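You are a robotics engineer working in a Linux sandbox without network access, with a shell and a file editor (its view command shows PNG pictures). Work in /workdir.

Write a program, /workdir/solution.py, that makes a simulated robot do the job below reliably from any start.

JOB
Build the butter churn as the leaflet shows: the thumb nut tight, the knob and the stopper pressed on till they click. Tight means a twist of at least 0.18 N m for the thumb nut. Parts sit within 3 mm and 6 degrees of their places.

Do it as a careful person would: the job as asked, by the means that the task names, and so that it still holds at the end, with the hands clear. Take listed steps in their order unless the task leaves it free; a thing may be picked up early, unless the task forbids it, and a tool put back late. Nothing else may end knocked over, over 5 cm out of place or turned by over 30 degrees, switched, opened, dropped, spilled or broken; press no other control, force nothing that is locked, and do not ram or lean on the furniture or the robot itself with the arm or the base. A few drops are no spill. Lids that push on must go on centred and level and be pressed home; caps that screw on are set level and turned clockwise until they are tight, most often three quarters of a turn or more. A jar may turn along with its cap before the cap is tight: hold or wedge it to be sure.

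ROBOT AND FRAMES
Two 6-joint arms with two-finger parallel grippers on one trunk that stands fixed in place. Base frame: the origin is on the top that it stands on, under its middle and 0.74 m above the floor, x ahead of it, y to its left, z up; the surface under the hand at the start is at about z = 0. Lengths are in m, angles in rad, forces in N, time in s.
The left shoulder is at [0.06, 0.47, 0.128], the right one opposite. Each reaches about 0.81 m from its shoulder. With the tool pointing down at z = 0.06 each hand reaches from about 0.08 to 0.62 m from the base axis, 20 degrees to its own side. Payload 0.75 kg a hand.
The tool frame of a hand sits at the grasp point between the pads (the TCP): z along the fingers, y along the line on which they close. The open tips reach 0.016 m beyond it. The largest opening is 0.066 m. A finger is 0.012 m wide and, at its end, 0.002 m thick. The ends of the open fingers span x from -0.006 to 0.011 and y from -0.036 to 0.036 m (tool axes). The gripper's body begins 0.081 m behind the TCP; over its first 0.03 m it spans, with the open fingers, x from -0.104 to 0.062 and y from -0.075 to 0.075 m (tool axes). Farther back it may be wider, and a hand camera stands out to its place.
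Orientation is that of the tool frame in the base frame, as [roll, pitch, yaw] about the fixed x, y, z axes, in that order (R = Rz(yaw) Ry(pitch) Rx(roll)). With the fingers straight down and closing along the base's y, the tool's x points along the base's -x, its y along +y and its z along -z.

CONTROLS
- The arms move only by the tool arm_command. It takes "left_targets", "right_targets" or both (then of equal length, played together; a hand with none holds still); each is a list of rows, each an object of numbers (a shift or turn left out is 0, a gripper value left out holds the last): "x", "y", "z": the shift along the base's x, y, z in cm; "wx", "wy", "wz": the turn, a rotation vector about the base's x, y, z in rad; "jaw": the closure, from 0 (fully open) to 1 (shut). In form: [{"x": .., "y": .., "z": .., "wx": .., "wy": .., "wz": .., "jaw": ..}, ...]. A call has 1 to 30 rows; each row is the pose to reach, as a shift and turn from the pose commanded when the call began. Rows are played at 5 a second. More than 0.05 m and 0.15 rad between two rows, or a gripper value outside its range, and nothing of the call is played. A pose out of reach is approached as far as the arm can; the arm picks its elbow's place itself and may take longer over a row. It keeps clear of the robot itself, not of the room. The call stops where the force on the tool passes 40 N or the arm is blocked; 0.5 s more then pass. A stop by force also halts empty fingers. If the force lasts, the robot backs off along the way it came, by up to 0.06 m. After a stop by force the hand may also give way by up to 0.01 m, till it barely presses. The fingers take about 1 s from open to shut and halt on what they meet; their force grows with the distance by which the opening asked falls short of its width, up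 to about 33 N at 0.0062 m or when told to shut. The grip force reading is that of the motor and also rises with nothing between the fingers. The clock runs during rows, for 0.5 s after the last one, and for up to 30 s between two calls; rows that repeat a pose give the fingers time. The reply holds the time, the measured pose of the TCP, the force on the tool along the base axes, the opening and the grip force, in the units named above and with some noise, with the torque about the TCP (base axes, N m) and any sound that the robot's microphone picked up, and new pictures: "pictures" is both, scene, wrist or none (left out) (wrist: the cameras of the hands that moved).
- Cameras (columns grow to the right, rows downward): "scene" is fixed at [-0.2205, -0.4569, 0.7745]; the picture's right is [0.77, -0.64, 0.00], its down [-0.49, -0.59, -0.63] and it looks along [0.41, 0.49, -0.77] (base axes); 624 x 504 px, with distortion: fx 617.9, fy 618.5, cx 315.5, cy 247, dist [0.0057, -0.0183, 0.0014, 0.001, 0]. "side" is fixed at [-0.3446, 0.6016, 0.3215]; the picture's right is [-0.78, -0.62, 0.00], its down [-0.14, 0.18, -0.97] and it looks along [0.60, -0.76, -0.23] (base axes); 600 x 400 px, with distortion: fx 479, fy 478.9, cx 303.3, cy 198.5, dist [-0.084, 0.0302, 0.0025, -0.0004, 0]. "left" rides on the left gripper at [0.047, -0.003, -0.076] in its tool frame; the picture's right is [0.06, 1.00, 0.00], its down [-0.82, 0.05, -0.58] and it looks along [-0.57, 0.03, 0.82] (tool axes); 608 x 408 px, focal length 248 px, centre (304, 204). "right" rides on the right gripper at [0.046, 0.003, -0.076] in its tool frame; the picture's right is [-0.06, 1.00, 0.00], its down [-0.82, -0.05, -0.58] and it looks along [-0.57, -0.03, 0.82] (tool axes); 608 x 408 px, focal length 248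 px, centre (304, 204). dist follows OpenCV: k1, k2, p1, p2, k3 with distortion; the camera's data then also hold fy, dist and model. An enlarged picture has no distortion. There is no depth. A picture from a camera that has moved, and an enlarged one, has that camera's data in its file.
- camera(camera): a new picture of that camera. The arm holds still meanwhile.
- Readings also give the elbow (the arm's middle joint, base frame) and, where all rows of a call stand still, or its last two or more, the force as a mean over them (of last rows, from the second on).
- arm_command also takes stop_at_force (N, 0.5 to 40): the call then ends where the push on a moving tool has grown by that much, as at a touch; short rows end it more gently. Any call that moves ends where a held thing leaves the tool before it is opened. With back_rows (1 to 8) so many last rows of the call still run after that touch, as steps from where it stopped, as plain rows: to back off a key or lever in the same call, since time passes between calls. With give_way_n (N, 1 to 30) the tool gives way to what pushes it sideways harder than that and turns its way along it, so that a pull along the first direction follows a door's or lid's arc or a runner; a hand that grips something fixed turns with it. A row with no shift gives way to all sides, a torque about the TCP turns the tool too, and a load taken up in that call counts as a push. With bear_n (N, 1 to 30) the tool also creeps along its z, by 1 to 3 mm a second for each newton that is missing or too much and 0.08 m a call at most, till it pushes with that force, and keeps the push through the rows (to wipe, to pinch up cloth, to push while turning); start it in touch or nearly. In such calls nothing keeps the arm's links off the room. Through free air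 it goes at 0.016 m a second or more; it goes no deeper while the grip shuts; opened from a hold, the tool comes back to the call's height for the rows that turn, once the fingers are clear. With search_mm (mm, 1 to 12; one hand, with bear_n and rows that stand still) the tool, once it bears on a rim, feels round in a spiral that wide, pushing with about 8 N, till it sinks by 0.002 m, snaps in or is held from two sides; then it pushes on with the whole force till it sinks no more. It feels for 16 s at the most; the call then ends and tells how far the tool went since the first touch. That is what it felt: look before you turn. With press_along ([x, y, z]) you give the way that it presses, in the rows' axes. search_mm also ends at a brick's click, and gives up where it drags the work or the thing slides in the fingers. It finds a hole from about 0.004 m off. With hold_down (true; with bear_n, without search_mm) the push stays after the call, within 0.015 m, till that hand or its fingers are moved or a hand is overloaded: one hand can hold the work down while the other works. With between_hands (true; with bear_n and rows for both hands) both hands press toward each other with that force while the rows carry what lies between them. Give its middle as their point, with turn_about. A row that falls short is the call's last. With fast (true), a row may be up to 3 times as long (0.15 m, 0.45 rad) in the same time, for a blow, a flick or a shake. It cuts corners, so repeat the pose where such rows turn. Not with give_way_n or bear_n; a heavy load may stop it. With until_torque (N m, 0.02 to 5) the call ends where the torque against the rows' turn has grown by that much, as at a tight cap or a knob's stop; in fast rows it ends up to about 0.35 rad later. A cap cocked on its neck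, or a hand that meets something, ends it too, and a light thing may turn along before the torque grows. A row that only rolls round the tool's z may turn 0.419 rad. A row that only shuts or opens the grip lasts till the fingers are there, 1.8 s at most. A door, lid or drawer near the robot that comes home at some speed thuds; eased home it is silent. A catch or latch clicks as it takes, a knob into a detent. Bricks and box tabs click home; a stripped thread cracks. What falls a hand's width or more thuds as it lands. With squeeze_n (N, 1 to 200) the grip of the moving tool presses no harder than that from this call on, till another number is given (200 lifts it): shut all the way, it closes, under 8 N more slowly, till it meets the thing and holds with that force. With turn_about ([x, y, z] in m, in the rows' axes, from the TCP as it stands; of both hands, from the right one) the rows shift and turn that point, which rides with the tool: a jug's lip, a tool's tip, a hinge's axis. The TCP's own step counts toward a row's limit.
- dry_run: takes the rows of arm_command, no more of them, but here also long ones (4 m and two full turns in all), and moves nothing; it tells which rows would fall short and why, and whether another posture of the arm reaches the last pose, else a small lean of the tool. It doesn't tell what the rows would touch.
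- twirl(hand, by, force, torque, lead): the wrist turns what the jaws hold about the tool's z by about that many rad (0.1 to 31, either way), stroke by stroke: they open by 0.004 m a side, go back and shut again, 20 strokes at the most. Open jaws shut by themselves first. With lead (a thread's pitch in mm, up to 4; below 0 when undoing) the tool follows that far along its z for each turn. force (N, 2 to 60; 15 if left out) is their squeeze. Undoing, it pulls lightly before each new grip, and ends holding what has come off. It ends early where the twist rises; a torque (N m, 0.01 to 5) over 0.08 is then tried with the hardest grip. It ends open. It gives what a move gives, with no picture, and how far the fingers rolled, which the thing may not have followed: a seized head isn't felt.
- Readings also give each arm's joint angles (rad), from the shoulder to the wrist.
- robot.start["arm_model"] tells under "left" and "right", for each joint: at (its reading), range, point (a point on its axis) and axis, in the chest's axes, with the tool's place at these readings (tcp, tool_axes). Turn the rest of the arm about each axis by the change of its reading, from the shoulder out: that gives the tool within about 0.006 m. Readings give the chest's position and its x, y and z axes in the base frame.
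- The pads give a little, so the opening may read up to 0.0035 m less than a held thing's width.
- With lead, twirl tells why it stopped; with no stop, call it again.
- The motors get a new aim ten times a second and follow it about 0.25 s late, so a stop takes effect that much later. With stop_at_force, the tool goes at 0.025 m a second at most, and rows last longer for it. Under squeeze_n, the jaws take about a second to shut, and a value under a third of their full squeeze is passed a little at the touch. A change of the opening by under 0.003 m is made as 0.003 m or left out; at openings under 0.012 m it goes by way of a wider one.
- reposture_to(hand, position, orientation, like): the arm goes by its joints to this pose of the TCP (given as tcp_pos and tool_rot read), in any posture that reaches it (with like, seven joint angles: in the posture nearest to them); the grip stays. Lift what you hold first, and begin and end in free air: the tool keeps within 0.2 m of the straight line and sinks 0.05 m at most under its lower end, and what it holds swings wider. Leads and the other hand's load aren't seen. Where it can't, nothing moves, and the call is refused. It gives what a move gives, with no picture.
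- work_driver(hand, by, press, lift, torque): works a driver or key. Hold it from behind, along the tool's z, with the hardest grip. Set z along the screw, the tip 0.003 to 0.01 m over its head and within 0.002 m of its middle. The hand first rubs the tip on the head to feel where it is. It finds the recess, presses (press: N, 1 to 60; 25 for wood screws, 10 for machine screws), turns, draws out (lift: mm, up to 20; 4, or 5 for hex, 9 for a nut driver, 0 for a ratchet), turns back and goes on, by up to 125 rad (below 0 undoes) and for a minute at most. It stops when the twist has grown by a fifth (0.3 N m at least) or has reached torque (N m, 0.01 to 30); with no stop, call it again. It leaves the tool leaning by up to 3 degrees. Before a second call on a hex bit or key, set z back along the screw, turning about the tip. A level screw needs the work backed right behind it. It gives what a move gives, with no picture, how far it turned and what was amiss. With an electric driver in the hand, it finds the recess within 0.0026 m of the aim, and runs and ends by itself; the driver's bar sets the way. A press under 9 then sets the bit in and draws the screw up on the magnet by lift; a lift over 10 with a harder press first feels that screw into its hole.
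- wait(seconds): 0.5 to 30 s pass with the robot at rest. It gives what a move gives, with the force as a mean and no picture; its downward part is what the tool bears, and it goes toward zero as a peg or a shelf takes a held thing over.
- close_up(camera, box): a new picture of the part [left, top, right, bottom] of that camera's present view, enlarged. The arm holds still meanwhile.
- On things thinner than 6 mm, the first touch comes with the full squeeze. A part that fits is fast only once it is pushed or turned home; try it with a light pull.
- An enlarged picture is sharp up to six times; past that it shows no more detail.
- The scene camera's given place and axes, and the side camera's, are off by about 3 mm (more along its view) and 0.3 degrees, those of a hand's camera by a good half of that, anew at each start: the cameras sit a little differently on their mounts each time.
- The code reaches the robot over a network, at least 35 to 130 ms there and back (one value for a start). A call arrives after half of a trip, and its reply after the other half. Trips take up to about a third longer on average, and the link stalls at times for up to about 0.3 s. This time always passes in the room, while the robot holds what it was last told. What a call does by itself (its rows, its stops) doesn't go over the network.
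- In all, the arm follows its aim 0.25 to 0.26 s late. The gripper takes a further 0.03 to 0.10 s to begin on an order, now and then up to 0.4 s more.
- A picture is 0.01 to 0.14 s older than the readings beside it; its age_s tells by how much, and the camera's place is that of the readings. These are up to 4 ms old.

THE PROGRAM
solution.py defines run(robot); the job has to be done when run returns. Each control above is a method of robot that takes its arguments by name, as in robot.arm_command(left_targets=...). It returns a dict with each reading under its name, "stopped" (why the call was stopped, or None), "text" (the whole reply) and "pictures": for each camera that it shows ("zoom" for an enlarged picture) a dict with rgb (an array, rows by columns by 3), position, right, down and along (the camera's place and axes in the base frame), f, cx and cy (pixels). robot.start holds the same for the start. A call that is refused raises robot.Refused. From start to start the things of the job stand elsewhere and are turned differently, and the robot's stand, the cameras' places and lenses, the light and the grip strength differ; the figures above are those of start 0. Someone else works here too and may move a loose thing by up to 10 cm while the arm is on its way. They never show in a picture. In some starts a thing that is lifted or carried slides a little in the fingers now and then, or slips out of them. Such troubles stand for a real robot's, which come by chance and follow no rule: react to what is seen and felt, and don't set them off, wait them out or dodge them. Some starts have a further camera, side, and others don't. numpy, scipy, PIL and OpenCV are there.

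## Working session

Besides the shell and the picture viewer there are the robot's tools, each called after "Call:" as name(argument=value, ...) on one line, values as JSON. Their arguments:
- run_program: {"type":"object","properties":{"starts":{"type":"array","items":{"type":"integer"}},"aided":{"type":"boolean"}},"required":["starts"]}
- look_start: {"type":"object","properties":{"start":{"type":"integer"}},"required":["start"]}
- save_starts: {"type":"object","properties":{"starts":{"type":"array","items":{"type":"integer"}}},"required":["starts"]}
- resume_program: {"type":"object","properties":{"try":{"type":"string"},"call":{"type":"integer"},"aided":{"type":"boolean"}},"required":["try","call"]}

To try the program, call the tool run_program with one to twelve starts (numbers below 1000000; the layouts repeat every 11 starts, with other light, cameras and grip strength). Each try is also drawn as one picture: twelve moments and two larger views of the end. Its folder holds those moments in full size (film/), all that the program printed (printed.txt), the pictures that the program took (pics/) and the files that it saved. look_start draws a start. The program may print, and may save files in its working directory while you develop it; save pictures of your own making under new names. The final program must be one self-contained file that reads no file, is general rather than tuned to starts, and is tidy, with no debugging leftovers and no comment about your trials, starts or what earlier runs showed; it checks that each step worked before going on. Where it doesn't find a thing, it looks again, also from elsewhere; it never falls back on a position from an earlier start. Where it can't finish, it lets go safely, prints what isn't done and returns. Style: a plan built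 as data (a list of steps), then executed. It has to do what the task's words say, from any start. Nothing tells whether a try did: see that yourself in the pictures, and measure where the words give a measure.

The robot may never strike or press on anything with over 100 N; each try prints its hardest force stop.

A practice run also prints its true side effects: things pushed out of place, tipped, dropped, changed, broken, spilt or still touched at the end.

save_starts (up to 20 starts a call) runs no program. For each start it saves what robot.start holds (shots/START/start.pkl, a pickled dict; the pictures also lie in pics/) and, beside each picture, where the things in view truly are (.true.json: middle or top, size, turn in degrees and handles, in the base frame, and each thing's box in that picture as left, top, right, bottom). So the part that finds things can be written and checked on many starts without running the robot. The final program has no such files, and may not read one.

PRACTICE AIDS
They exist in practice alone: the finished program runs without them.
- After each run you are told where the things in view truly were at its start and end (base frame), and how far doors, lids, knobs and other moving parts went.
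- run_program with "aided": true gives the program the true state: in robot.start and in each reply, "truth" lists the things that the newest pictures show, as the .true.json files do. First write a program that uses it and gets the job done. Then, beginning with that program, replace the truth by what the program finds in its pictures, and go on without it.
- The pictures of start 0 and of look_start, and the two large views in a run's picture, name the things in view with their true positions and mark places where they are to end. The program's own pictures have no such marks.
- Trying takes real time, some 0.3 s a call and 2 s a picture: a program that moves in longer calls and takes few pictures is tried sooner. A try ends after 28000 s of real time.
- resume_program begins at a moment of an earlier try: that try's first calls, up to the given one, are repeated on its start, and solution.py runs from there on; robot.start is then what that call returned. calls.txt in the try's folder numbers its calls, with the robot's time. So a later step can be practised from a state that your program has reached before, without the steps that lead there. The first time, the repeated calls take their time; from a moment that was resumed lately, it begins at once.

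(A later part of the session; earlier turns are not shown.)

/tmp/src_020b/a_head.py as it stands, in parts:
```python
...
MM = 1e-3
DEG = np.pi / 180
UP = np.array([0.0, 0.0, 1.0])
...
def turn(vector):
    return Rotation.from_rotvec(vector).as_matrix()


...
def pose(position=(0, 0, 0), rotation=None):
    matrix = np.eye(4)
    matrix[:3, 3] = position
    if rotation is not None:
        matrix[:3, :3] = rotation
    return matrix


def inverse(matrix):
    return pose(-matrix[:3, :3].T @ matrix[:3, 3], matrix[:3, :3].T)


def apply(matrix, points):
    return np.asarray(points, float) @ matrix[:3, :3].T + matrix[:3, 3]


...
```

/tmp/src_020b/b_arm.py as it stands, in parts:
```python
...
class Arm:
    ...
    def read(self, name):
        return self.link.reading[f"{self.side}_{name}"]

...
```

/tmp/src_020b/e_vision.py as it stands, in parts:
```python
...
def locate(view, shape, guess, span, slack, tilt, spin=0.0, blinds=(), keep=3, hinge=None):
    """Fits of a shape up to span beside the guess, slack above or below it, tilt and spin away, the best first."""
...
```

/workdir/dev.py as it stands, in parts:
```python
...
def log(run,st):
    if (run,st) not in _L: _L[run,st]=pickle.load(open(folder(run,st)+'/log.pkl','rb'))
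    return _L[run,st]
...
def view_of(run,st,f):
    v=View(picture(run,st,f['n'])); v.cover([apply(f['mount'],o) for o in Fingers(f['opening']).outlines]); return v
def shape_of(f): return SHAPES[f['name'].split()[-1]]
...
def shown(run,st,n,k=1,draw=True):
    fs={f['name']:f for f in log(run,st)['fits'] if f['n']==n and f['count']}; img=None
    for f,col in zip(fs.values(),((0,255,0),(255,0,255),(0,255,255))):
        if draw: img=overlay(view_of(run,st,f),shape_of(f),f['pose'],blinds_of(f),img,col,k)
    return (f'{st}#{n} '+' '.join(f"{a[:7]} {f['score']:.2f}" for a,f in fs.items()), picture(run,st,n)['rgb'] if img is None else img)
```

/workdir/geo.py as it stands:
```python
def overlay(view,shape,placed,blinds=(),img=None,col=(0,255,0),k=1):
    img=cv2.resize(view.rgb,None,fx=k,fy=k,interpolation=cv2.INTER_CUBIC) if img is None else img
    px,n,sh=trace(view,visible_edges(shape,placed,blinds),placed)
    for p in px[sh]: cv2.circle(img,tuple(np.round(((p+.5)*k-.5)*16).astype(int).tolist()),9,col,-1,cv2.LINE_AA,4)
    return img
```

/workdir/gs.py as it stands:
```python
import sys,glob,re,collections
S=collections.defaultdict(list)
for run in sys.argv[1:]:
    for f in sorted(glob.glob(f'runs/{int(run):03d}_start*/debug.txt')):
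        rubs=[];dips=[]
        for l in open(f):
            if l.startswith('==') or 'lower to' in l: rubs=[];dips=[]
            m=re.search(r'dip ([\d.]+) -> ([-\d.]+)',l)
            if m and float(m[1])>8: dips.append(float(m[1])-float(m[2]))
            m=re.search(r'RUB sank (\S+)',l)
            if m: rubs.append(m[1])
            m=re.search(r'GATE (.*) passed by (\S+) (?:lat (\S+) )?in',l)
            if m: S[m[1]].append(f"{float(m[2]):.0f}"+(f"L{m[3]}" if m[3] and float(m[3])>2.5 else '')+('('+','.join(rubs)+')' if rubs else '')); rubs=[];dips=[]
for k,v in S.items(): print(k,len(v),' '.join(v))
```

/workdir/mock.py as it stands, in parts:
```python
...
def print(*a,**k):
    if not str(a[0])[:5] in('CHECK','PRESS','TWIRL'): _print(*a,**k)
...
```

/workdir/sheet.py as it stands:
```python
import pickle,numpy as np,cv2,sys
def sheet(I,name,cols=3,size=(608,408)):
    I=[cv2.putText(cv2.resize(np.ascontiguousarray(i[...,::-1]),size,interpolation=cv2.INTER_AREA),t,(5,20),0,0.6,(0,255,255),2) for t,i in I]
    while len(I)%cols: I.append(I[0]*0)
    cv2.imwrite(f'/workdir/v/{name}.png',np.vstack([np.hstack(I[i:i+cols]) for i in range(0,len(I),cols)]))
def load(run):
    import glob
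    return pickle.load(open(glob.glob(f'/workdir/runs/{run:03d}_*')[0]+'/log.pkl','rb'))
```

View /workdir/v/a.png

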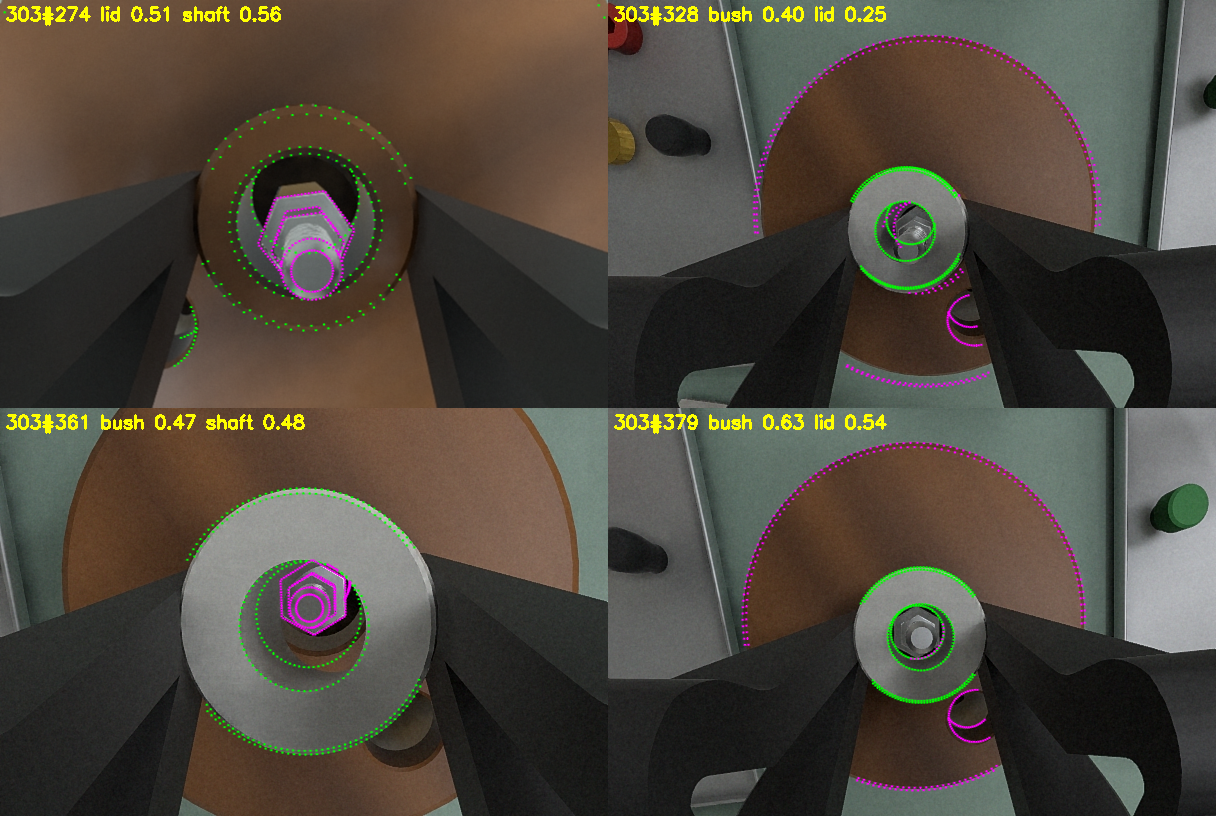

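```bash
cd /workdir && cat > /tmp/q.py <<'EOF'
exec(open('/workdir/dev.py').read())
L=log(21,303)['log']
for e in L[316:415]:
    r=e['r']
    if e['name'] in('close_up','camera'):
        print(e['n'],[(t['name'][-5:],np.round(np.array(t['centre'])*1e3).astype(int).tolist(),t['tilt']) for t in r.get('truth',[]) if t['name'][-4:] in('haft','bush',' lid',' pot')])
    elif e['name']=='arm_command': print('   ',e['n'],r['right_tcp_pos'],r['right_contact_force'],r['right_grip_width'],len(e['kw']['right_targets']),round(e['kw']['right_targets'][-1]['z'],1))
EOF
python3 /tmp/q.py | cut -c1-150 | sed -n 1,90p
```

```text
    317 [0.1989, -0.0477, 0.1739] [-1.9, -5.1, 0.7] 0.0292 4 -1.8
318 [('n pot', [196, -47, 58], 0), ('shaft', [195, -47, 97], 0), ('n lid', [195, -50, 127], 5), (' bush', [196, -46, 151], 1)]
    319 [0.1989, -0.0478, 0.1757] [2.2, 5.0, -2.6] 0.0292 1 1.9
    320 [0.1981, -0.0499, 0.1789] [0.2, -0.5, -1.4] 0.0292 10 -0.8
    321 [0.1976, -0.0502, 0.1791] [1.8, 5.6, 2.5] 0.0292 10 0.0
322 [('n pot', [196, -47, 58], 0), ('shaft', [196, -47, 97], 0), ('n lid', [195, -49, 127], 5), (' bush', [194, -49, 156], 1)]
    323 [0.1978, -0.0497, 0.1773] [-4.0, -7.8, 1.3] 0.0292 1 -1.1
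    324 [0.1977, -0.0517, 0.1778] [-0.3, -1.4, 0.0] 0.0292 10 0.8
325 [('n pot', [196, -47, 58], 0), ('shaft', [196, -48, 97], 1), ('n lid', [195, -49, 127], 5), (' bush', [194, -51, 155], 2)]
    326 [0.1969, -0.0494, 0.1733] [-2.4, -3.8, 12.3] 0.0296 5 -2.2
    327 [0.1974, -0.0496, 0.1596] [-1.6, -2.2, 3.5] 0.0278 19 -0.3
328 [('n pot', [196, -47, 58], 0), ('shaft', [196, -47, 97], 0), ('n lid', [196, -47, 122], 0), (' bush', [195, -47, 147], 10)]
    329 [0.1979, -0.051, 0.165] [6.3, 10.2, 2.0] 0.0278 2 2.0
    330 [0.1976, -0.0509, 0.1662] [1.6, 3.2, -2.8] 0.0278 1 0.5
    331 [0.1972, -0.0516, 0.1666] [-0.2, -0.4, -1.3] 0.0278 10 -0.9
    332 [0.1981, -0.052, 0.1656] [3.5, 7.2, 3.2] 0.0278 10 -0.0
    333 [0.1983, -0.0514, 0.1657] [-0.1, 0.5, -0.7] 0.0278 10 0.0
334 [('n pot', [196, -47, 58], 0), ('shaft', [196, -47, 97], 0), ('n lid', [196, -47, 122], 0), (' bush', [195, -49, 152], 13)]
    335 [0.1986, -0.05, 0.1591] [-5.5, -10.8, 5.3] 0.0278 4 -1.9
336 [('n pot', [196, -47, 58], 0), ('shaft', [196, -47, 97], 0), ('n lid', [196, -47, 122], 0), (' bush', [195, -48, 146], 12)]
    337 [0.1986, -0.0504, 0.159] [4.9, 10.1, 7.3] 0.0278 1 1.2
    338 [0.1986, -0.0504, 0.1586] [5.5, 2.3, 16.8] 0.0278 1 -1.8
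    339 [0.1986, -0.0505, 0.1586] [-3.1, -8.6, 5.1] 0.0278 1 0.6
    340 [0.1991, -0.0496, 0.1587] [-3.0, -8.0, 5.2] 0.0278 10 -0.3
    341 [0.1991, -0.0496, 0.1588] [-4.6, -9.3, 3.4] 0.0278 1 0.3
    342 [0.1992, -0.0494, 0.1588] [1.4, 1.0, 13.4] 0.0278 10 -0.3
    343 [0.1992, -0.0494, 0.1588] [-2.4, -5.9, 4.9] 0.0278 1 0.3
    344 [0.1995, -0.0493, 0.1589] [1.3, -0.3, 11.0] 0.0278 10 -0.3
    345 [0.1995, -0.0494, 0.1589] [-3.0, -6.6, 5.1] 0.0278 1 0.3
    346 [0.1997, -0.0491, 0.1589] [-4.7, -9.8, 6.4] 0.0278 10 -0.3
347 [('n pot', [196, -46, 58], 0), ('shaft', [196, -46, 97], 0), ('n lid', [197, -46, 122], 0), (' bush', [196, -47, 146], 12)]
    349 [0.1997, -0.049, 0.2151] [-6.9, -10.2, -4.2] 0.0278 7 6.3
    354 [0.224, -0.0517, 0.2237] [-7.3, -9.5, -5.1] 0.0278 4 0.9
355 [('n pot', [196, -46, 58], 0), ('shaft', [196, -46, 97], 0), ('n lid', [197, -46, 122], 0), (' bush', [221, -48, 211], 11)]
356 [('n pot', [196, -46, 58], 0), ('shaft', [196, -46, 97], 0), ('n lid', [197, -46, 122], 0), (' bush', [222, -48, 210], 11)]
    359 [0.198, -0.0468, 0.2026] [8.1, 11.9, 3.2] 0.0278 6 -0.7
    360 [0.1992, -0.0476, 0.2028] [-2.1, -2.7, -2.8] 0.0278 10 -0.7
361 [('n pot', [196, -46, 58], 0), ('shaft', [196, -46, 97], 0), ('n lid', [197, -46, 122], 0), (' bush', [196, -45, 190], 11)]
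    362 [0.2006, -0.0462, 0.1691] [1.2, 2.3, 5.6] 0.0278 6 -4.2
    363 [0.2007, -0.0466, 0.172] [4.7, 9.4, -0.2] 0.0278 1 2.1
    364 [0.1998, -0.0482, 0.1731] [1.5, 2.2, 0.9] 0.0278 10 -0.8
    365 [0.1992, -0.0472, 0.1735] [0.4, -1.1, -1.5] 0.0278 10 0.0
366 [('n pot', [196, -46, 58], 0), ('shaft', [196, -46, 97], 0), ('n lid', [197, -46, 122], 0), (' bush', [196, -45, 161], 11)]
    367 [0.1987, -0.0459, 0.1654] [0.8, 0.4, 8.6] 0.027 5 -2.3
    368 [0.1988, -0.0453, 0.1595] [2.7, 2.7, 9.6] 0.0266 19 -0.3
369 [('n pot', [196, -46, 58], 0), ('shaft', [196, -46, 97], 0), ('n lid', [197, -45, 122], 0), (' bush', [195, -45, 150], 5)]
    370 [0.1999, -0.0457, 0.1611] [6.6, 10.9, 2.9] 0.0266 2 1.6
    371 [0.1999, -0.0457, 0.1608] [-2.4, -3.2, 5.4] 0.0266 1 -1.6
    372 [0.1999, -0.0457, 0.1607] [0.5, -2.1, 9.8] 0.0266 1 -0.2
    373 [0.1993, -0.0467, 0.1609] [-2.5, -3.4, 0.6] 0.0266 10 0.9
    374 [0.1996, -0.0464, 0.1607] [-0.1, 0.9, 4.4] 0.0266 10 -0.1
    375 [0.2001, -0.0462, 0.1611] [-3.6, -4.1, 0.4] 0.0266 10 -0.0
376 [('n pot', [196, -46, 58], 0), ('shaft', [196, -46, 97], 0), ('n lid', [197, -45, 122], 0), (' bush', [196, -46, 151], 1)]
    377 [0.2006, -0.0461, 0.16] [-1.7, -9.7, 22.4] 0.0266 5 -2.4
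    378 [0.201, -0.0455, 0.1603] [-6.1, -14.2, 21.2] 0.0266 19 -0.3
379 [('n pot', [196, -46, 58], 0), ('shaft', [196, -46, 97], 0), ('n lid', [197, -45, 122], 0), (' bush', [197, -45, 151], 0)]
    380 [0.201, -0.0453, 0.1606] [-6.9, -11.8, 9.2] 0.0266 1 1.5
    381 [0.2011, -0.0453, 0.1606] [-2.9, -5.3, 12.2] 0.0266 1 -0.1
    382 [0.2015, -0.045, 0.1607] [-3.1, -4.3, 3.1] 0.0266 10 1.0
383 [('n pot', [196, -46, 58], 0), ('shaft', [197, -45, 97], 1), ('n lid', [197, -45, 122], 0), (' bush', [197, -44, 151], 0)]
    384 [0.202, -0.0448, 0.1602] [-6.1, -12.7, 21.0] 0.0266 5 -2.3
    385 [0.2023, -0.0436, 0.1603] [-2.2, -7.3, 26.3] 0.0266 19 -0.3
386 [('n pot', [196, -46, 58], 0), ('shaft', [197, -44, 97], 1), ('n lid', [197, -45, 122], 0), (' bush', [198, -43, 151], 1)]
    387 [0.2007, -0.0443, 0.1609] [2.9, 7.6, 8.0] 0.0266 2 3.0
    388 [0.2008, -0.0443, 0.1605] [-5.3, -8.1, 12.7] 0.0266 1 -1.6
    389 [0.2008, -0.0442, 0.1605] [-4.7, -6.9, 15.8] 0.0266 1 -0.2
    390 [0.2008, -0.0443, 0.1607] [-0.3, 0.5, 9.1] 0.0266 10 1.0
    391 [0.2006, -0.045, 0.1606] [-0.4, 3.0, 10.4] 0.0266 10 -0.0
392 [('n pot', [196, -46, 58], 0), ('shaft', [196, -45, 97], 0), ('n lid', [197, -45, 122], 0), (' bush', [197, -45, 151], 2)]
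    393 [0.2009, -0.0448, 0.1602] [-4.2, -7.7, 27.3] 0.0266 5 -2.4
    394 [0.2013, -0.0444, 0.1608] [-2.5, -5.9, 1.9] 0.0266 19 -0.3
395 [('n pot', [196, -46, 58], 0), ('shaft', [197, -45, 97], 1), ('n lid', [197, -44, 122], 0), (' bush', [197, -44, 151], 1)]
    396 [0.2013, -0.0443, 0.1607] [-0.4, -3.2, 9.6] 0.0266 1 -1.1
    397 [0.2014, -0.0442, 0.1606] [-2.8, -6.2, 10.0] 0.0266 1 -0.3
    398 [0.2005, -0.0445, 0.1608] [-4.2, -7.5, 2.2] 0.0266 10 1.0
    399 [0.2003, -0.0446, 0.1607] [0.9, 2.4, 6.3] 0.0266 10 -0.0
    400 [0.2005, -0.0446, 0.1608] [-1.5, -1.5, 4.3] 0.0266 10 -0.0
401 [('n pot', [196, -46, 58], 0), ('shaft', [196, -45, 97], 0), ('n lid', [197, -44, 122], 0), (' bush', [197, -44, 151], 1)]
    402 [0.2008, -0.0444, 0.1603] [-3.8, -10.9, 21.5] 0.0266 5 -2.3
    403 [0.2025, -0.0397, 0.1568] [-0.8, -2.2, 0.8] 0.0263 19 -0.3
404 [('n pot', [196, -46, 58], 0), ('shaft', [197, -42, 97], 3), ('n lid', [197, -44, 122], 0), (' bush', [198, -39, 147], 2)]
405 [('n pot', [196, -46, 58], 0), ('shaft', [197, -42, 97], 3), ('n lid', [197, -44, 122], 0), (' bush', [198, -39, 147], 2)]
    407 [0.2021, -0.0399, 0.2083] [-0.1, -1.0, -5.4] 0.0263 7 6.4
    412 [0.2255, -0.0445, 0.2107] [-7.2, -9.6, -5.0] 0.0263 4 -1.3
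413 [('n pot', [196, -46, 58], 0), ('shaft', [197, -42, 97], 3), ('n lid', [197, -44, 122], 0), (' bush', [222, -43, 201], 1)]
414 [('n pot', [196, -46, 58], 0), ('shaft', [197, -42, 97], 3), ('n lid', [197, -44, 122], 0), (' bush', [222, -43, 201], 1)]
```

```bash
cd /workdir && cat > /tmp/q.py <<'EOF'
exec(open('/workdir/dev.py').read())
for run,st in((21,308),(20,209)):
  L=log(run,st)['log']
  i=[i for i,e in enumerate(L) if e['r'].get('stopped') and 'left the tool' in e['r']['stopped']][0]
  for e in L[i-7:i+9]:
    r=e['r']
    if e['name'] in('close_up','camera'):
        print(e['n'],[(t['name'][-5:],np.round(np.array(t['centre'])*1e3).astype(int).tolist(),t['yaw'],t['tilt']) for t in r.get('truth',[]) if t['name'][-4:] in('rank',)])
    elif e['name']=='arm_command': print('   ',e['n'],r['right_tcp_pos'],r['right_grip_width'],r['right_grip_force'],len(e['kw']['right_targets']),[round(x['z'],1) for x in e['kw']['right_targets']][:8],r.get('heard'))
EOF
python3 /tmp/q.py | cut -c1-170; cat scan.py | head -40
```

```text
    388 [0.0856, -0.236, 0.0478] 0.0389 0.0 5 [-0.2, -0.8, -1.5, -2.1, -2.3] None
    389 [0.0835, -0.2353, 0.0483] 0.0389 0.0 10 [0.6, 0.5, 0.6, 0.6, 0.6, 0.6, 0.6, 0.6] None
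390 [('crank', [80, -255, 16], -91.0, 0)]
    391 [0.086, -0.2368, 0.0233] 0.0389 0.0 5 [-0.7, -1.3, -2.2, -2.8, -3.1] None
    392 [0.0843, -0.2352, 0.0235] 0.0389 0.2 10 [0.6, 0.6, 0.6, 0.6, 0.6, 0.6, 0.6, 0.6] None
393 [('crank', [80, -255, 16], -91.0, 0)]
    394 [0.0845, -0.2352, 0.0236] 0.0238 17.5 2 [0.0, 0.0] None
    395 [0.0826, -0.2332, 0.0659] 0.0004 0.1 7 [0.7, 1.3, 2.1, 2.9, 3.8, 4.3, 4.6] None
396 [('crank', [74, -243, 16], -101.0, 0)]
    400 [0.1516, -0.2359, 0.2211] 0.0659 0.1 16 [-0.0, 0.1, 0.8, 1.9, 3.1, 4.2, 5.4, 6.6] None
401 [('crank', [74, -243, 16], -101.0, 0)]
402 [('crank', [74, -243, 16], -101.0, 0)]
403 [('crank', [74, -243, 16], -101.0, 0)]
401 [('crank', [80, -255, 16], -91.0, 0)]
    402 [0.0834, -0.2361, 0.0216] 0.024 18.8 2 [0.0, 0.0] None
    403 [0.0817, -0.2347, 0.0643] 0.0211 18.3 6 [0.8, 1.6, 2.6, 3.6, 4.3, 4.6] None
404 [('crank', [88, -251, 58], -68.0, 4)]
    408 [0.1176, -0.1653, 0.1099] 0.0 0.0 15 [-0.5, -0.2, 0.8, 2.2, 3.6, 4.9, 6.2, 7.5] None
409 [('crank', [86, -207, 16], -74.0, 0)]
    413 [0.1512, -0.2371, 0.2249] 0.0656 0.2 15 [0.0, 0.9, 1.5, 2.4, 3.3, 4.2, 5.2, 6.1] None
414 [('crank', [86, -207, 16], -74.0, 0)]
415 [('crank', [86, -207, 16], -74.0, 0)]
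416 [('crank', [86, -207, 16], -74.0, 0)]
exec(open('/workdir/dev.py').read())
run=int(sys.argv[1])
for d in sorted(glob.glob(f'runs/{run:03d}_start*')):
    st=int(d.split('start')[1]); G=log(run,st); out=[]
    # true slide of held parts in the tool
    by={}
    for f in G['fits']:
        if f['held'] and f['truth']:
            W=f['cam']@f['pose']; t=min(f['truth'],key=lambda t:np.linalg.norm(W[:3,3]-t['centre']))
            tool=f['cam']@f['mount']; by.setdefault(f['name'],{})[f['n']]=(apply(inverse(tool),t['centre'])/MM,t['tilt'],(f['mount'] if 0 else inverse(f['mount'])@f['pose'])[:3,3]/MM)
    for k,v in by.items():
        P=np.array([x[0] for x in v.values()]); Q=np.array([x[2] for x in v.values()])
        st0=[f for f in G['fits'] if f['name']==k and f['held']][0]; g=(inverse(st0['mount'])@st0['guess'])[:3,3]/MM
        if np.abs(Q-g).max()>3.5: out.append(f"{k} slid {np.round(Q[0]-g)}..{np.round(Q[-1]-g)} tilt {[x[1] for x in v.values()][:4]}")
    last={}
    for e in G['log']:
        for t in e['r'].get('truth',[]):
            n=t['name']
            if n=='wooden dasher' or t['centre'][2]>.03 and n!='churn pot' or 'tray' in n and 0: continue
            if n in last and np.linalg.norm(np.array(t['centre'])-last[n])[()]>.022: out.append(f"{n} moved #{e['n']}({e['step']}) {last[n]}->{t['centre']}")
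            last[n]=t['centre']
    print(st,out,[l.strip()[:30] for l in open(d+'/debug.txt') if 'survey' in l or 'MISSING' in l][3:])
```

```bash
cd /workdir && cat > /tmp/q.py <<'EOF'
exec(open('/workdir/dev.py').read())
for run,sts in((21,range(300,312)),(20,range(200,212))):
 for st in sts:
  F=log(run,st)['fits']; L=log(run,st)['log']
  H=[f for f in F if f['name']=='crank' and f['held']]
  P=[f for f in F if f['name']=='crank' and not f['held'] and f['step']=='crank' and f['args'][0]==5*MM]
  if not P: continue
  p=P[1] if len(P)>1 else P[0]
  p=[f for f in P if f['n']<(H[0]['n'] if H else 1e9)]
  s=''
  for f in p[1:][:1]+p[-1:]+H[:1]+H[-3:-2]:
    T=inverse(f['mount'])@f['pose']
    s+=f" #{f['n']} {np.round(apply(T,UP*4*MM)/MM,1)} ax {np.round(T[:3,2],2)[:2]} arm {np.round(T[:3,0],2)[1]}"
  print(st,s)
sheet([shown(21,308,393),shown(20,209,401),shown(20,209,404)],'a',3)
EOF
python3 /tmp/q.py | cut -c1-250
```

```text
300  #401 [ 0.4 -0.6 19. ] ax [ 0.31 -0.12] arm -0.34 #406 [ 2.1 -1.  17.9] ax [ 0.31 -0.13] arm -0.34 #409 [ 4.7  0.8 19. ] ax [ 0.31 -0.16] arm -0.28 #434 [ 3.9 -0.  20. ] ax [ 0.4  -0.01] arm 0.03
302  #375 [ 0.3 -1.  17.4] ax [ 0.33 -0.  ] arm -0.33 #375 [ 0.3 -1.  17.4] ax [ 0.33 -0.  ] arm -0.33 #378 [-0.2 -0.1 17.6] ax [ 0.33 -0.  ] arm -0.34 #399 [ 0.6  0.5 17. ] ax [ 0.3  -0.06] arm -0.32
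305  #398 [ 1.7  0.4 17.6] ax [ 0.31 -0.14] arm -0.34 #398 [ 1.7  0.4 17.6] ax [ 0.31 -0.14] arm -0.34 #401 [ 2.6  0.8 18.8] ax [ 0.31 -0.15] arm -0.34 #421 [ 2.6  0.  19. ] ax [ 0.33 -0.04] arm 0.02
306  #388 [ 2.6 -0.6 16.8] ax [ 0.32 -0.08] arm -0.34 #388 [ 2.6 -0.6 16.8] ax [ 0.32 -0.08] arm -0.34 #391 [ 3.2  0.3 17.1] ax [ 0.32 -0.08] arm -0.34 #411 [ 5.6  0.9 14.3] ax [ 0.17 -0.15] arm -0.33
308  #393 [ 0.7 -0.4 17.4] ax [ 0.32 -0.09] arm -0.34 #416 [ 1.6 -0.7 16.7] ax [ 0.31 -0.13] arm -0.34 #419 [ 5.1  0.8 18.1] ax [ 0.31 -0.15] arm -0.29 #434 [ 4.5  0.3 19.7] ax [ 0.32 -0.05] arm -0.0
310  #371 [ 1.3 -0.1 16.5] ax [ 0.31 -0.08] arm -0.17 #371 [ 1.3 -0.1 16.5] ax [ 0.31 -0.08] arm -0.17 #374 [ 1.9  0.3 17.1] ax [ 0.32 -0.08] arm -0.0 #388 [ 1.9  0.1 16.8] ax [ 0.32 -0.05] arm -0.0
311  #418 [-6.1  4.3 39. ] ax [ 0.32 -0.14] arm -0.35 #423 [ 1.5  0.7 17.4] ax [ 0.31 -0.14] arm -0.34 #426 [ 3.1  0.7 19. ] ax [ 0.31 -0.15] arm -0.29 #444 [ 2.8  0.1 19.5] ax [ 0.32 -0.03] arm 0.0
200  #349 [ 3.7 -0.3 16.3] ax [ 0.31 -0.08] arm -0.17 #351 [ 2.6 -1.2 16.5] ax [ 0.32 -0.08] arm -0.17 #354 [ 2.5  0.3 15.9] ax [ 0.32 -0.07] arm 0.01 #373 [ 2.7 -0.  15.3] ax [ 0.32 -0.01] arm 0.01
201  #466 [ 2.  -0.3 18. ] ax [ 0.3  -0.13] arm -0.33 #466 [ 2.  -0.3 18. ] ax [ 0.3  -0.13] arm -0.33 #469 [ 2.5  0.8 18.6] ax [ 0.31 -0.16] arm -0.28 #496 [ 2.1  0.1 19.4] ax [ 0.33 -0.04] arm 0.02
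202  #365 [ 2.1 -1.3 17. ] ax [ 0.3  -0.13] arm -0.34 #365 [ 2.1 -1.3 17. ] ax [ 0.3  -0.13] arm -0.34 #368 [ 2.9  0.7 16.6] ax [ 0.3  -0.14] arm -0.32 #388 [ 2.9  0.2 16.8] ax [ 0.29 -0.04] arm -0.32
203  #552 [-3.5  3.8 38.5] ax [ 0.3  -0.14] arm -0.34 #558 [ 1.9 -1.2 17.9] ax [ 0.31 -0.13] arm -0.34 #561 [ 2.   0.7 19.1] ax [ 0.3  -0.14] arm -0.3 #582 [ 2.   0.7 19.3] ax [ 0.27 -0.11] arm -0.3
204  #424 [ 2.9  0.2 16.6] ax [ 0.32 -0.09] arm -0.33 #424 [ 2.9  0.2 16.6] ax [ 0.32 -0.09] arm -0.33 #427 [ 3.1  0.3 17.4] ax [ 0.32 -0.08] arm -0.28 #439 [ 3.3  0.3 17.1] ax [ 0.32 -0.08] arm -0.28
205  #396 [ 2.3  1.  17.3] ax [ 0.31 -0.14] arm -0.34 #400 [ 1.7 -1.4 17.6] ax [ 0.32 -0.13] arm -0.34 #403 [ 2.1  0.7 18.9] ax [ 0.28 -0.14] arm -0.27 #422 [ 2.7  0.1 18.3] ax [ 0.23 -0.03] arm -0.26
206  #374 [ 2.1 -0.6 16.5] ax [ 0.31 -0.09] arm -0.34 #374 [ 2.1 -0.6 16.5] ax [ 0.31 -0.09] arm -0.34 #377 [ 2.1  0.3 17.1] ax [ 0.31 -0.07] arm -0.31 #396 [ 2.   0.  17.3] ax [ 0.31 -0.02] arm -0.31
207  #416 [ 1.6  0.4 16.5] ax [ 0.32 -0.07] arm -0.34 #416 [ 1.6  0.4 16.5] ax [ 0.32 -0.07] arm -0.34 #419 [ 1.8  0.2 17.1] ax [ 0.33 -0.07] arm -0.32 #437 [ 3.9  0.8 14.6] ax [ 0.22 -0.15] arm -0.32
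208  #434 [ 1.6  0.6 16.9] ax [ 0.32 -0.08] arm -0.16 #434 [ 1.6  0.6 16.9] ax [ 0.32 -0.08] arm -0.16 #437 [ 0.8  0.3 17.3] ax [ 0.32 -0.07] arm -0.01 #455 [ 1.1  0.2 17.1] ax [ 0.3  -0.04] arm -0.01
209  #401 [ 2.1  1.1 15.4] ax [ 0.32 -0.1 ] arm -0.34 #401 [ 2.1  1.1 15.4] ax [ 0.32 -0.1 ] arm -0.34 #404 [ 3.5  0.2 16.7] ax [ 0.31 -0.08] arm -0.27 #445 [ 2.7  0.1 17. ] ax [ 0.41 -0.02] arm -0.33
210  #404 [ 1.4 -0.9 16. ] ax [ 0.01 -0.12] arm -0.0 #411 [ 1.3 -0.4 16.4] ax [ 0.01 -0.12] arm -0.0 #414 [ 2.1  0.6 16.7] ax [ 0.   -0.14] arm -0.01 #433 [ 1.7  0.  17.2] ax [ 0.02 -0.05] arm 0.0
211  #471 [-0.   0.  18.3] ax [ 0.32 -0.08] arm -0.17 #474 [ 2.  -0.4 16. ] ax [ 0.31 -0.07] arm -0.17 #477 [ 1.6  0.4 15.5] ax [ 0.32 -0.08] arm -0.16 #492 [ 1.4  0.2 15.7] ax [ 0.33 -0.03] arm 0.02
```

View /workdir/v/a.png

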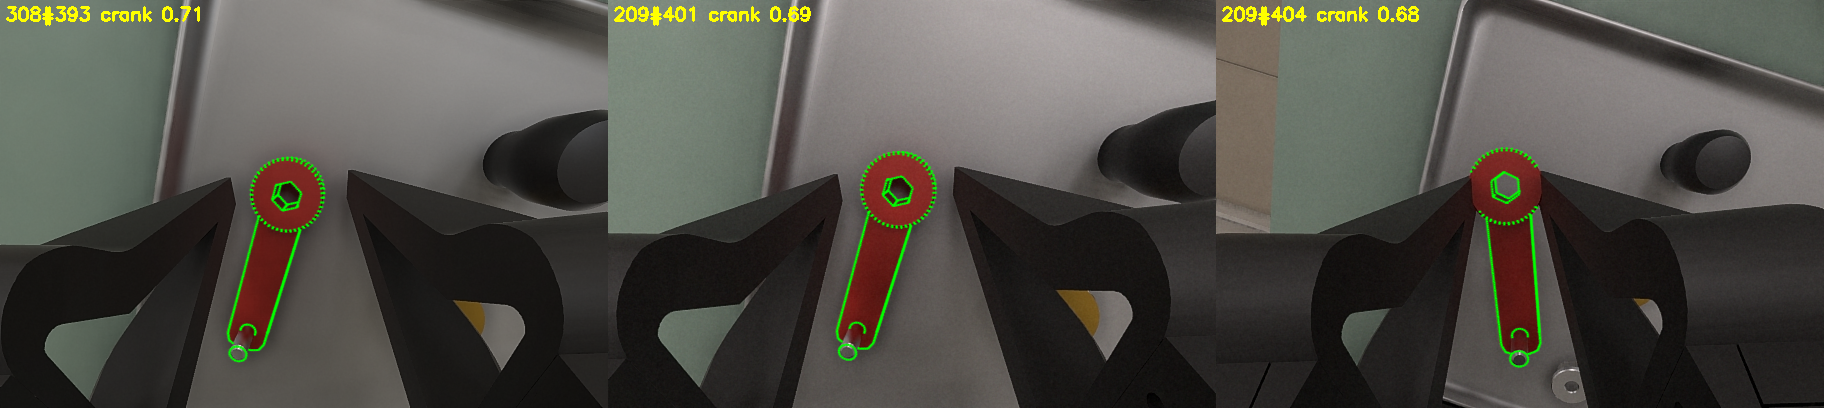

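```bash
cd /workdir && for d in runs/019_start* runs/02[01]_start*; do awk -v d=$d '/GATE lid\/pot/{g=$5" lat "$7; f=1} f&&/lower to 108/{print substr(d,6), g, "low", $5; exit}' $d/debug.txt; done | column -c 200; python3 - <<'EOF'
exec(open('/workdir/dev.py').read())
import collections
R=collections.defaultdict(list)
for run,sts in((21,range(300,312)),(20,range(200,212))):
 for st in sts:
  L=log(run,st)['log']; F=log(run,st)['fits']; W={}
  for f in F:
    if f['held']: W.setdefault(f['name'],[]).append((f['opening'],f['n'],f['score']))
  for k,v in W.items():
    sc={}
    for o,n,s in v: sc[n]=max(sc.get(n,0),s)
    s=list(sc.values()); R[k].append((round(v[0][0]/MM,1),round(min(x[0] for x in v)/MM,1),round(min(s)/max(s),2),round(min(s),2)))
for k,v in R.items():
    v=np.array(v); print(k,'first',np.sort(v[:,0])[[0,1,-1]],'least',np.sort(v[:,1])[:4],'ratio',np.sort(v[:,2])[:5],'score',np.sort(v[:,3])[:4])
EOF
```

```text
shaft first [11.2 11.2 11.5] least [11.2 11.2 11.2 11.2] ratio [0.7  0.73 0.75 0.75 0.75] score [0.53 0.57 0.58 0.58]
lower dasher first [22.4 22.4 22.8] least [22.4 22.4 22.4 22.5] ratio [0.71 0.75 0.75 0.77 0.77] score [0.32 0.33 0.35 0.35]
spacer first [21.5 21.5 22.8] least [21.5 21.5 21.6 21.9] ratio [0.85 0.87 0.88 0.88 0.89] score [0.62 0.67 0.68 0.69]
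upper dasher first [22.4 22.4 22.8] least [22.4 22.4 22.4 22.5] ratio [0.65 0.75 0.76 0.77 0.78] score [0.29 0.35 0.36 0.37]
lid first [30.9 31.  33.4] least [30.9 31.  31.  31.1] ratio [0.78 0.84 0.86 0.86 0.86] score [0.49 0.5  0.51 0.51]
bush first [28.4 28.8 29.3] least [26.3 28.3 28.8 28.8] ratio [0.6  0.65 0.71 0.72 0.75] score [0.46 0.53 0.56 0.56]
stopper first [22.3 22.4 22.8] least [22.3 22.3 22.3 22.4] ratio [0.76 0.81 0.84 0.85 0.85] score [0.58 0.63 0.64 0.65]
crank first [20.8 20.9 23.8] least [20.8 20.9 20.9 21. ] ratio [0.73 0.73 0.74 0.74 0.78] score [0.5  0.52 0.53 0.54]
washer first [20.7 20.7 21.1] least [20.7 20.7 20.7 20.8] ratio [0.56 0.58 0.58 0.62 0.63] score [0.46 0.51 0.51 0.53]
nut first [28.3 28.4 28.9] least [28.3 28.4 28.4 28.4] ratio [0.77 0.79 0.84 0.84 0.85] score [0.63 0.68 0.68 0.69]
knob first [20.7 20.7 21.4] least [20.7 20.7 20.7 20.7] ratio [0.69 0.79 0.84 0.84 0.86] score [0.55 0.63 0.64 0.66]bash: column: command not found
```

```bash
cd /workdir && for d in runs/019_start* runs/02[01]_start*; do awk -v d=$d '/GATE lid\/pot/{g=$5"/"$7; f=1} f&&/lower to 108/{printf "%s %s low %s | ", substr(d,15), g, $5; exit}' $d/debug.txt; done; echo; python3 gs.py 20 21
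```

```text
100 7.3/12 low 108.2 | 101 7.4/4 low 107.1 | 102 5.8/13 low 105.5 | 103 6.5/7 low 108.7 | 104 6.7/10 low 107.9 | 105 5.4/27 low 110.5 | 106 7.3/7 low 110.5 | 107 9.0/6 low 108.4 | 109 6.0/9 low 108.8 | 111 6.9/8 low 110.2 | 200 6.1/8 low 109.5 | 201 5.5/16 low 110.7 | 202 7.9/5 low 107.7 | 203 6.5/13 low 109.1 | 204 4.6/8 low 108.1 | 205 5.2/6 low 110.7 | 206 5.5/6 low 110.1 | 207 9.0/11 low 106.6 | 208 9.1/6 low 106.5 | 209 8.6/7 low 107.0 | 210 6.9/13 low 108.7 | 211 6.7/4 low 108.9 | 300 5.5/1.7 low 110.2 | 302 5.8/0.5 low 109.8 | 303 4.1/3.7 low 110.8 | 304 6.6/1.9 low 109.0 | 305 6.6/0.7 low 109.0 | 306 7.6/0.8 low 108.0 | 307 7.4/2.2 low 108.2 | 308 4.3/2.4 low 110.1 | 310 7.8/0.4 low 107.8 | 311 9.2/1.7 low 106.4 | 
shaft/pot 23 8 9 6 8 6 8 9 5 10 7 9(5.8) 9 9(5.9) 6 7 6 10(7.2) 9(6.0) 6 6 6 7 8
lower dasher/shaft 23 7 5 8(0.1) 13(10.5) 7 10 6 6 7(0.6) 8 11(7.2) 11(0.0) 10(6.8) 8(5.8) 9L2.6(6.0) 4 11L3.6 10(6.9) 8 6 6 7 8
spacer/shaft 23 10 8 4 5 9 7 4 8 11 5 8 6 6 6L8.4 8 7 7 5 4 6L8.7 7L3.2 7 6
upper dasher/shaft 22 10(5.9) 6(0.2) 8 5(0.5) 8 9 8 6 6 9 8 16(0.0,0.3,0.1,13.8) 9(5.1) 9 10L3.4(0.6) 13L3.0(1.1) 5 6 6 6L3.1 9L3.3 4
lid/shaft 22 9(5.8) 10 8 7 10 6 8 4 6 11 8 10 5L2.6 6 10L3.3 11 7L3.9 6 10L9.4 9L3.5 10L2.6 4
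lid/pot 22 6 6(1.9) 8 6(6.3) 5 5(4.8) 6 9 9 9 7 7 6 6 4L3.7 7(4.2) 7 8(5.4) 7 4 8 9(6.8)
bush/shaft 24 9 7 7 6 9 9 7 10 9 8 8 9 9 9 7 4(5.9) 7L4.9 8 9 8 7 6 7 9
bush/lid 22 8 7 5 9 7 10 6 7 8 9 8 9 9 8(9.1) 4(13.6) 8 6 8 5 8 6 9
stopper/lid 21 7 9(6.6) 9(6.5) 9 9 7 6 9 9(7.4) 9 8 9(8.2) 5 9 9 9 9(7.1) 7 8 9(6.8) 9
crank/shaft 19 6 8 10 7 6 6 9 7 7 7 9(5.3) 8 8 10 7 4 7 9 8
washer/shaft 18 7 9 9 8 9 7 8 9 7 7 6 8 8 8 7 7 7 8
nut/shaft 18 7 7 7 7 7 7 7 7 7 7 7 7 7 6 7 7 7 7
knob/crank 9 4(0.5,1.5) 7 12 12(1.2,7.7) 12 13 12 10(7.2) 10
```

```bash
cd /workdir && for r in 19 20 21; do python3 scan.py $r | python3 -c "
import sys,re
for l in sys.stdin:
    m=re.findall(r'[a-z ]+ moved #\d+\([a-z ]*\) \[[^\]]*\]->\[[^\]]*\]',l)
    if m: print(l.split()[0],m)
"; done | cut -c1-330
```

```text
102 ['churn pot moved #33() [0.171, -0.039, 0.058]->[0.207, -0.041, 0.058]']
107 ['churn pot moved #45() [0.17, -0.037, 0.058]->[0.201, -0.039, 0.058]']
110 ['blue spacer moved #151(spacer) [0.263, -0.207, 0.011]->[0.277, -0.273, 0.011]', 'blue spacer moved #152(spacer) [0.277, -0.273, 0.011]->[0.281, -0.296, 0.011]']
201 ['churn pot moved #43() [0.169, -0.044, 0.058]->[0.205, -0.046, 0.058]']
202 ['black knob moved #649(knob) [0.145, -0.2, 0.021]->[0.168, 0.072, 0.016]']
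203 ['red crank moved #533(crank) [0.096, -0.245, 0.016]->[0.101, -0.298, 0.016]']
206 ['churn pot moved #33() [0.17, -0.037, 0.058]->[0.203, -0.039, 0.058]', 'black knob moved #578(knob) [0.15, -0.191, 0.021]->[0.126, -0.258, 0.021]']
208 ['churn pot moved #43() [0.185, -0.053, 0.058]->[0.246, -0.019, 0.058]']
209 ['red crank moved #408(crank) [0.079, -0.256, 0.016]->[0.086, -0.207, 0.016]']
210 ['red crank moved #383(crank) [0.077, -0.257, 0.016]->[0.092, -0.308, 0.016]']
211 ['white bush moved #335(bush) [0.221, -0.25, 0.014]->[0.268, -0.267, 0.014]']
300 ['churn pot moved #47() [0.17, -0.04, 0.058]->[0.205, -0.041, 0.058]']
305 ['churn pot moved #44() [0.17, -0.037, 0.058]->[0.203, -0.039, 0.058]']
311 ['churn pot moved #43() [0.17, -0.044, 0.058]->[0.206, -0.044, 0.058]']
```

```bash
cd /workdir && awk '/== lid/{c++} /== bush/{exit} c>=1' runs/021_start303/debug.txt | cut -c1-130 | tail -28 | head -18; cat > /tmp/q.py <<'EOF'
exec(open('/workdir/dev.py').read())
F=log(21,303)['fits']; I=[]
for n in (328,334,361):
    f=[f for f in F if f['n']==n and f['held']][0]; v=view_of(21,303,f); sh=shape_of(f)
    out=[]
    for a,b in itertools.product((-10,0,10),repeat=2):
        piv=f['mount']@pose([2.5*MM,0,12*MM])
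        g=piv@pose(rotation=turn([b*DEG,a*DEG,0]))@inverse(piv)@f['guess']
        r=max(locate(v,sh,g,6*MM,8*MM,6*DEG,20*DEG),key=lambda r:r.score*r.count/(r.count+15))
        out.append(f"{a},{b}:{r.score:.2f}/{np.arccos((f['cam']@r.pose)[2,2])/DEG:.0f}")
    print(n,f['truth'][0]['tilt'],out)
L=log(21,303)['log']
for e in L[260:276]:
    r=e['r']
    if e['name']=='arm_command': print(e['n'],r['left_tcp_pos'],r['left_joint angles'])
    else: print(e['n'],e['name'],[(t['name'][-5:],np.round(np.array(t['centre'])*1e3).astype(int).tolist(),t['tilt']) for t in r.get('truth',[]) if t['name'][-4:] in('haft',' lid',' pot')])
EOF
python3 /tmp/q.py
```

```text
    dip 11.9 -> 15.6 dq [-1 25  7 -1 -5  1]
     #260 held lid s2 0.64/259 d [-0.  0. -0.] err [ 6 -1 -2] tilt 1/1.5 yaw -1
     #260 shaft s4 0.50/240 d [-0.  -0.1 -0.2] err [6 0 0] tilt 0/0.4 yaw 1
   GATE lid/shaft passed by 10.5 lat 3.3 in 11 calls
    trim [-0.8 -0.3] -> [-0.7  0.3] in 3
     #265 held lid s2 0.60/259 d [ 0.   0.1 -0.2] err [ 7  0 -2] tilt 1/0.3 yaw -1
     #265 shaft s4 0.54/245 d [ 0.1  0.3 -0.2] err [ 6  0 -1] tilt 0/0.9 yaw 1
   align tol 1.0 miss [-0.8  1.2] above 2.9 rot [-0.1  0.3  0. ]
    trim [-0.8  1.2] -> [0.2 0.3] in 2
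     #268 held lid s2 0.59/259 d [ 0. -0.  0.] err [ 6 -1 -2] tilt 1/0.3 yaw -1
     #268 shaft s4 0.54/243 d [-0.4 -0.4 -0.1] err [ 6  0 -1] tilt 0/0.9 yaw 0
   align tol 1.0 miss [0.6 1.5] above 3.9 rot [-0.   0.3 -0.1]
    trim [0.6 1.5] -> [-0.4  0.6] in 3
     #272 held lid s2 0.60/259 d [ 0. -0.  0.] err [ 6 -1 -2] tilt 1/0.6 yaw -1
     #272 shaft s4 0.55/243 d [ 0.4  0.2 -0.1] err [ 6  0 -1] tilt 0/0.9 yaw 0
   align tol 1.0 miss [-0.4  1.5] above 4.9 rot [-0.1  0.6 -0.2]
    dip 12.9 -> 9.3 dq [ 0 19 -3  0  6  3]
     #274 held lid s2 0.46/254 d [0.1 0.4 0. ] err [ 6  0 -2] tilt 5/1.0 yaw -0
328 10 ['-10,-10:0.60/9', '-10,0:0.46/5', '-10,10:0.45/5', '0,-10:0.60/8', '0,0:0.46/5', '0,10:0.44/6', '10,-10:0.55/6', '10,0:0.48/3', '10,10:0.44/5']
334 13 ['-10,-10:0.63/12', '-10,0:0.49/2', '-10,10:0.51/2', '0,-10:0.64/12', '0,0:0.49/2', '0,10:0.50/1', '10,-10:0.61/12', '10,0:0.49/1', '10,10:0.50/1']
361 11 ['-10,-10:0.60/11', '-10,0:0.50/4', '-10,10:0.42/8', '0,-10:0.73/10', '0,0:0.47/1', '0,10:0.42/7', '10,-10:0.58/9', '10,0:0.46/5', '10,10:0.40/6']
261 [0.1993, -0.0354, 0.1519] [1.241, 0.384, 0.0, 1.333, 0.178, 1.126, 2.677]
262 [0.1979, -0.0357, 0.1514] [1.241, 0.384, 0.0, 1.337, 0.185, 1.124, 2.677]
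263 [0.1984, -0.0346, 0.1505] [1.241, 0.382, 0.0, 1.339, 0.18, 1.124, 2.677]
264 [0.1992, -0.0359, 0.1513] [1.241, 0.382, 0.0, 1.339, 0.18, 1.117, 2.677]
265 close_up [('n pot', [195, -45, 58], 0), ('shaft', [196, -45, 97], 0), ('n lid', [195, -47, 134], 1)]
266 [0.198, -0.0352, 0.1513] [1.241, 0.382, 0.0, 1.339, 0.183, 1.124, 2.677]
267 [0.1984, -0.036, 0.152] [1.241, 0.382, 0.0, 1.337, 0.183, 1.122, 2.677]
268 close_up [('n pot', [195, -45, 58], 0), ('shaft', [196, -45, 97], 0), ('n lid', [194, -47, 135], 1)]
269 [0.1989, -0.0359, 0.1521] [1.243, 0.382, 0.0, 1.335, 0.176, 1.121, 2.684]
270 [0.1977, -0.0353, 0.1522] [1.243, 0.382, 0.0, 1.335, 0.18, 1.127, 2.684]
271 [0.1987, -0.0363, 0.1528] [1.243, 0.382, 0.0, 1.333, 0.178, 1.124, 2.683]
272 close_up [('n pot', [195, -45, 58], 0), ('shaft', [196, -45, 97], 0), ('n lid', [195, -47, 136], 1)]
273 [0.1984, -0.0373, 0.1442] [1.243, 0.403, 0.0, 1.326, 0.18, 1.129, 2.684]
274 close_up [('n pot', [196, -45, 58], 0), ('shaft', [195, -46, 97], 0), ('n lid', [195, -48, 127], 5)]
275 [0.1983, -0.0376, 0.1445] [1.257, 0.428, 0.0, 1.276, 0.136, 1.189, 2.728]
276 [0.1983, -0.0376, 0.1445] [1.257, 0.429, 0.0, 1.274, 0.136, 1.19, 2.73]
```

```bash
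cd /workdir && nproc && cat > /tmp/q.py <<'EOF'
exec(open('/workdir/dev.py').read())
from multiprocessing import Pool
def job(a):
    run,st=a; F=log(run,st)['fits']; out=[]
    for n in sorted({f['n'] for f in F if f['held'] and f['args'][0]==6*MM}):
        fs=[f for f in F if f['n']==n and f['held']]; f=fs[0]
        if not f['truth']: continue
        best=f
        for g in fs[1:]: best=g if g['score']>best['score']+.02 else best
        v=view_of(run,st,f); sh=shape_of(f); piv=f['mount']@pose([0,0,12*MM]); rs=[]
        for ax in np.vstack([np.eye(3)[:2],-np.eye(3)[:2]]):
            g=piv@pose(rotation=turn(ax*10*DEG))@inverse(piv)@f['guess']
            rs.append(max(locate(v,sh,g,6*MM,8*MM,6*DEG,20*DEG),key=lambda r:r.score*r.count/(r.count+15)))
        r=max(rs,key=lambda r:r.score); W=f['cam']@r.pose
        t=min(f['truth'],key=lambda t:np.linalg.norm(W[:3,3]-t['centre']))
        out.append((st,n,f['name'],round(r.score-best['score'],3),round(np.arccos(min(W[2,2],1))/DEG,1),round(np.arccos(min((f['cam']@best['pose'])[2,2],1))/DEG,1),t['tilt']))
    return out
cv2.setNumThreads(1)
with Pool(4) as p: R=sum(p.map(job,[(21,s) for s in range(300,312)]+[(20,s) for s in range(200,212)]),[])
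print(len(R))
for r in sorted(R,key=lambda r:-r[3])[:32]: print(r)
EOF
time OMP_NUM_THREADS=1 python3 /tmp/q.py | sed 's/np.float64//g'
```

```text
2
385
(303, 328, 'bush', 0.136, (8.4), (4.9), 10)
(303, 274, 'lid', 0.059, (5.9), (3.7), 5)
(200, 373, 'crank', 0.046, (2.5), (1.3), 1)
(207, 419, 'crank', 0.036, (1.1), (0.3), 1)
(201, 120, 'lower dasher', 0.032, (1.0), (0.4), 0)
(209, 481, 'washer', 0.03, (6.8), (0.4), 0)
(201, 496, 'crank', 0.028, (7.0), (1.4), 1)
(302, 677, 'knob', 0.026, (3.5), (1.7), 2)
(207, 437, 'crank', 0.025, (8.3), (1.5), 2)
(208, 362, 'bush', 0.025, (3.8), (2.2), 2)
(304, 343, 'bush', 0.024, (1.9), (1.5), 2)
(210, 281, 'bush', 0.024, (1.1), (1.0), 1)
(300, 305, 'bush', 0.023, (1.3), (1.0), 1)
(305, 457, 'washer', 0.023, (2.3), (0.3), 0)
(304, 381, 'stopper', 0.022, (0.7), (0.5), 0)
(203, 431, 'bush', 0.022, (0.8), (0.7), 1)
(305, 293, 'bush', 0.021, (1.0), (0.6), 0)
(307, 314, 'bush', 0.021, (2.9), (1.5), 1)
(206, 396, 'crank', 0.021, (1.9), (1.8), 2)
(303, 376, 'bush', 0.02, (1.1), (0.5), 1)
(203, 604, 'washer', 0.019, (1.5), (0.4), 1)
(205, 287, 'bush', 0.019, (1.5), (1.2), 1)
(207, 297, 'bush', 0.019, (0.9), (0.6), 0)
(300, 112, 'lower dasher', 0.018, (0.1), (0.2), 0)
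(303, 322, 'bush', 0.018, (3.4), (1.3), 1)
(201, 174, 'spacer', 0.018, (0.7), (0.3), 0)
(209, 172, 'spacer', 0.018, (0.7), (0.4), 0)
(209, 464, 'washer', 0.018, (1.3), (0.7), 1)
(305, 447, 'washer', 0.017, (1.3), (0.7), 1)
(302, 137, 'spacer', 0.016, (0.5), (0.2), 0)
(202, 419, 'washer', 0.016, (2.4), (0.3), 0)
(202, 426, 'washer', 0.016, (11.5), (2.5), 2)
real	3m15.919s
user	6m20.046s
sys	0m2.454s
```

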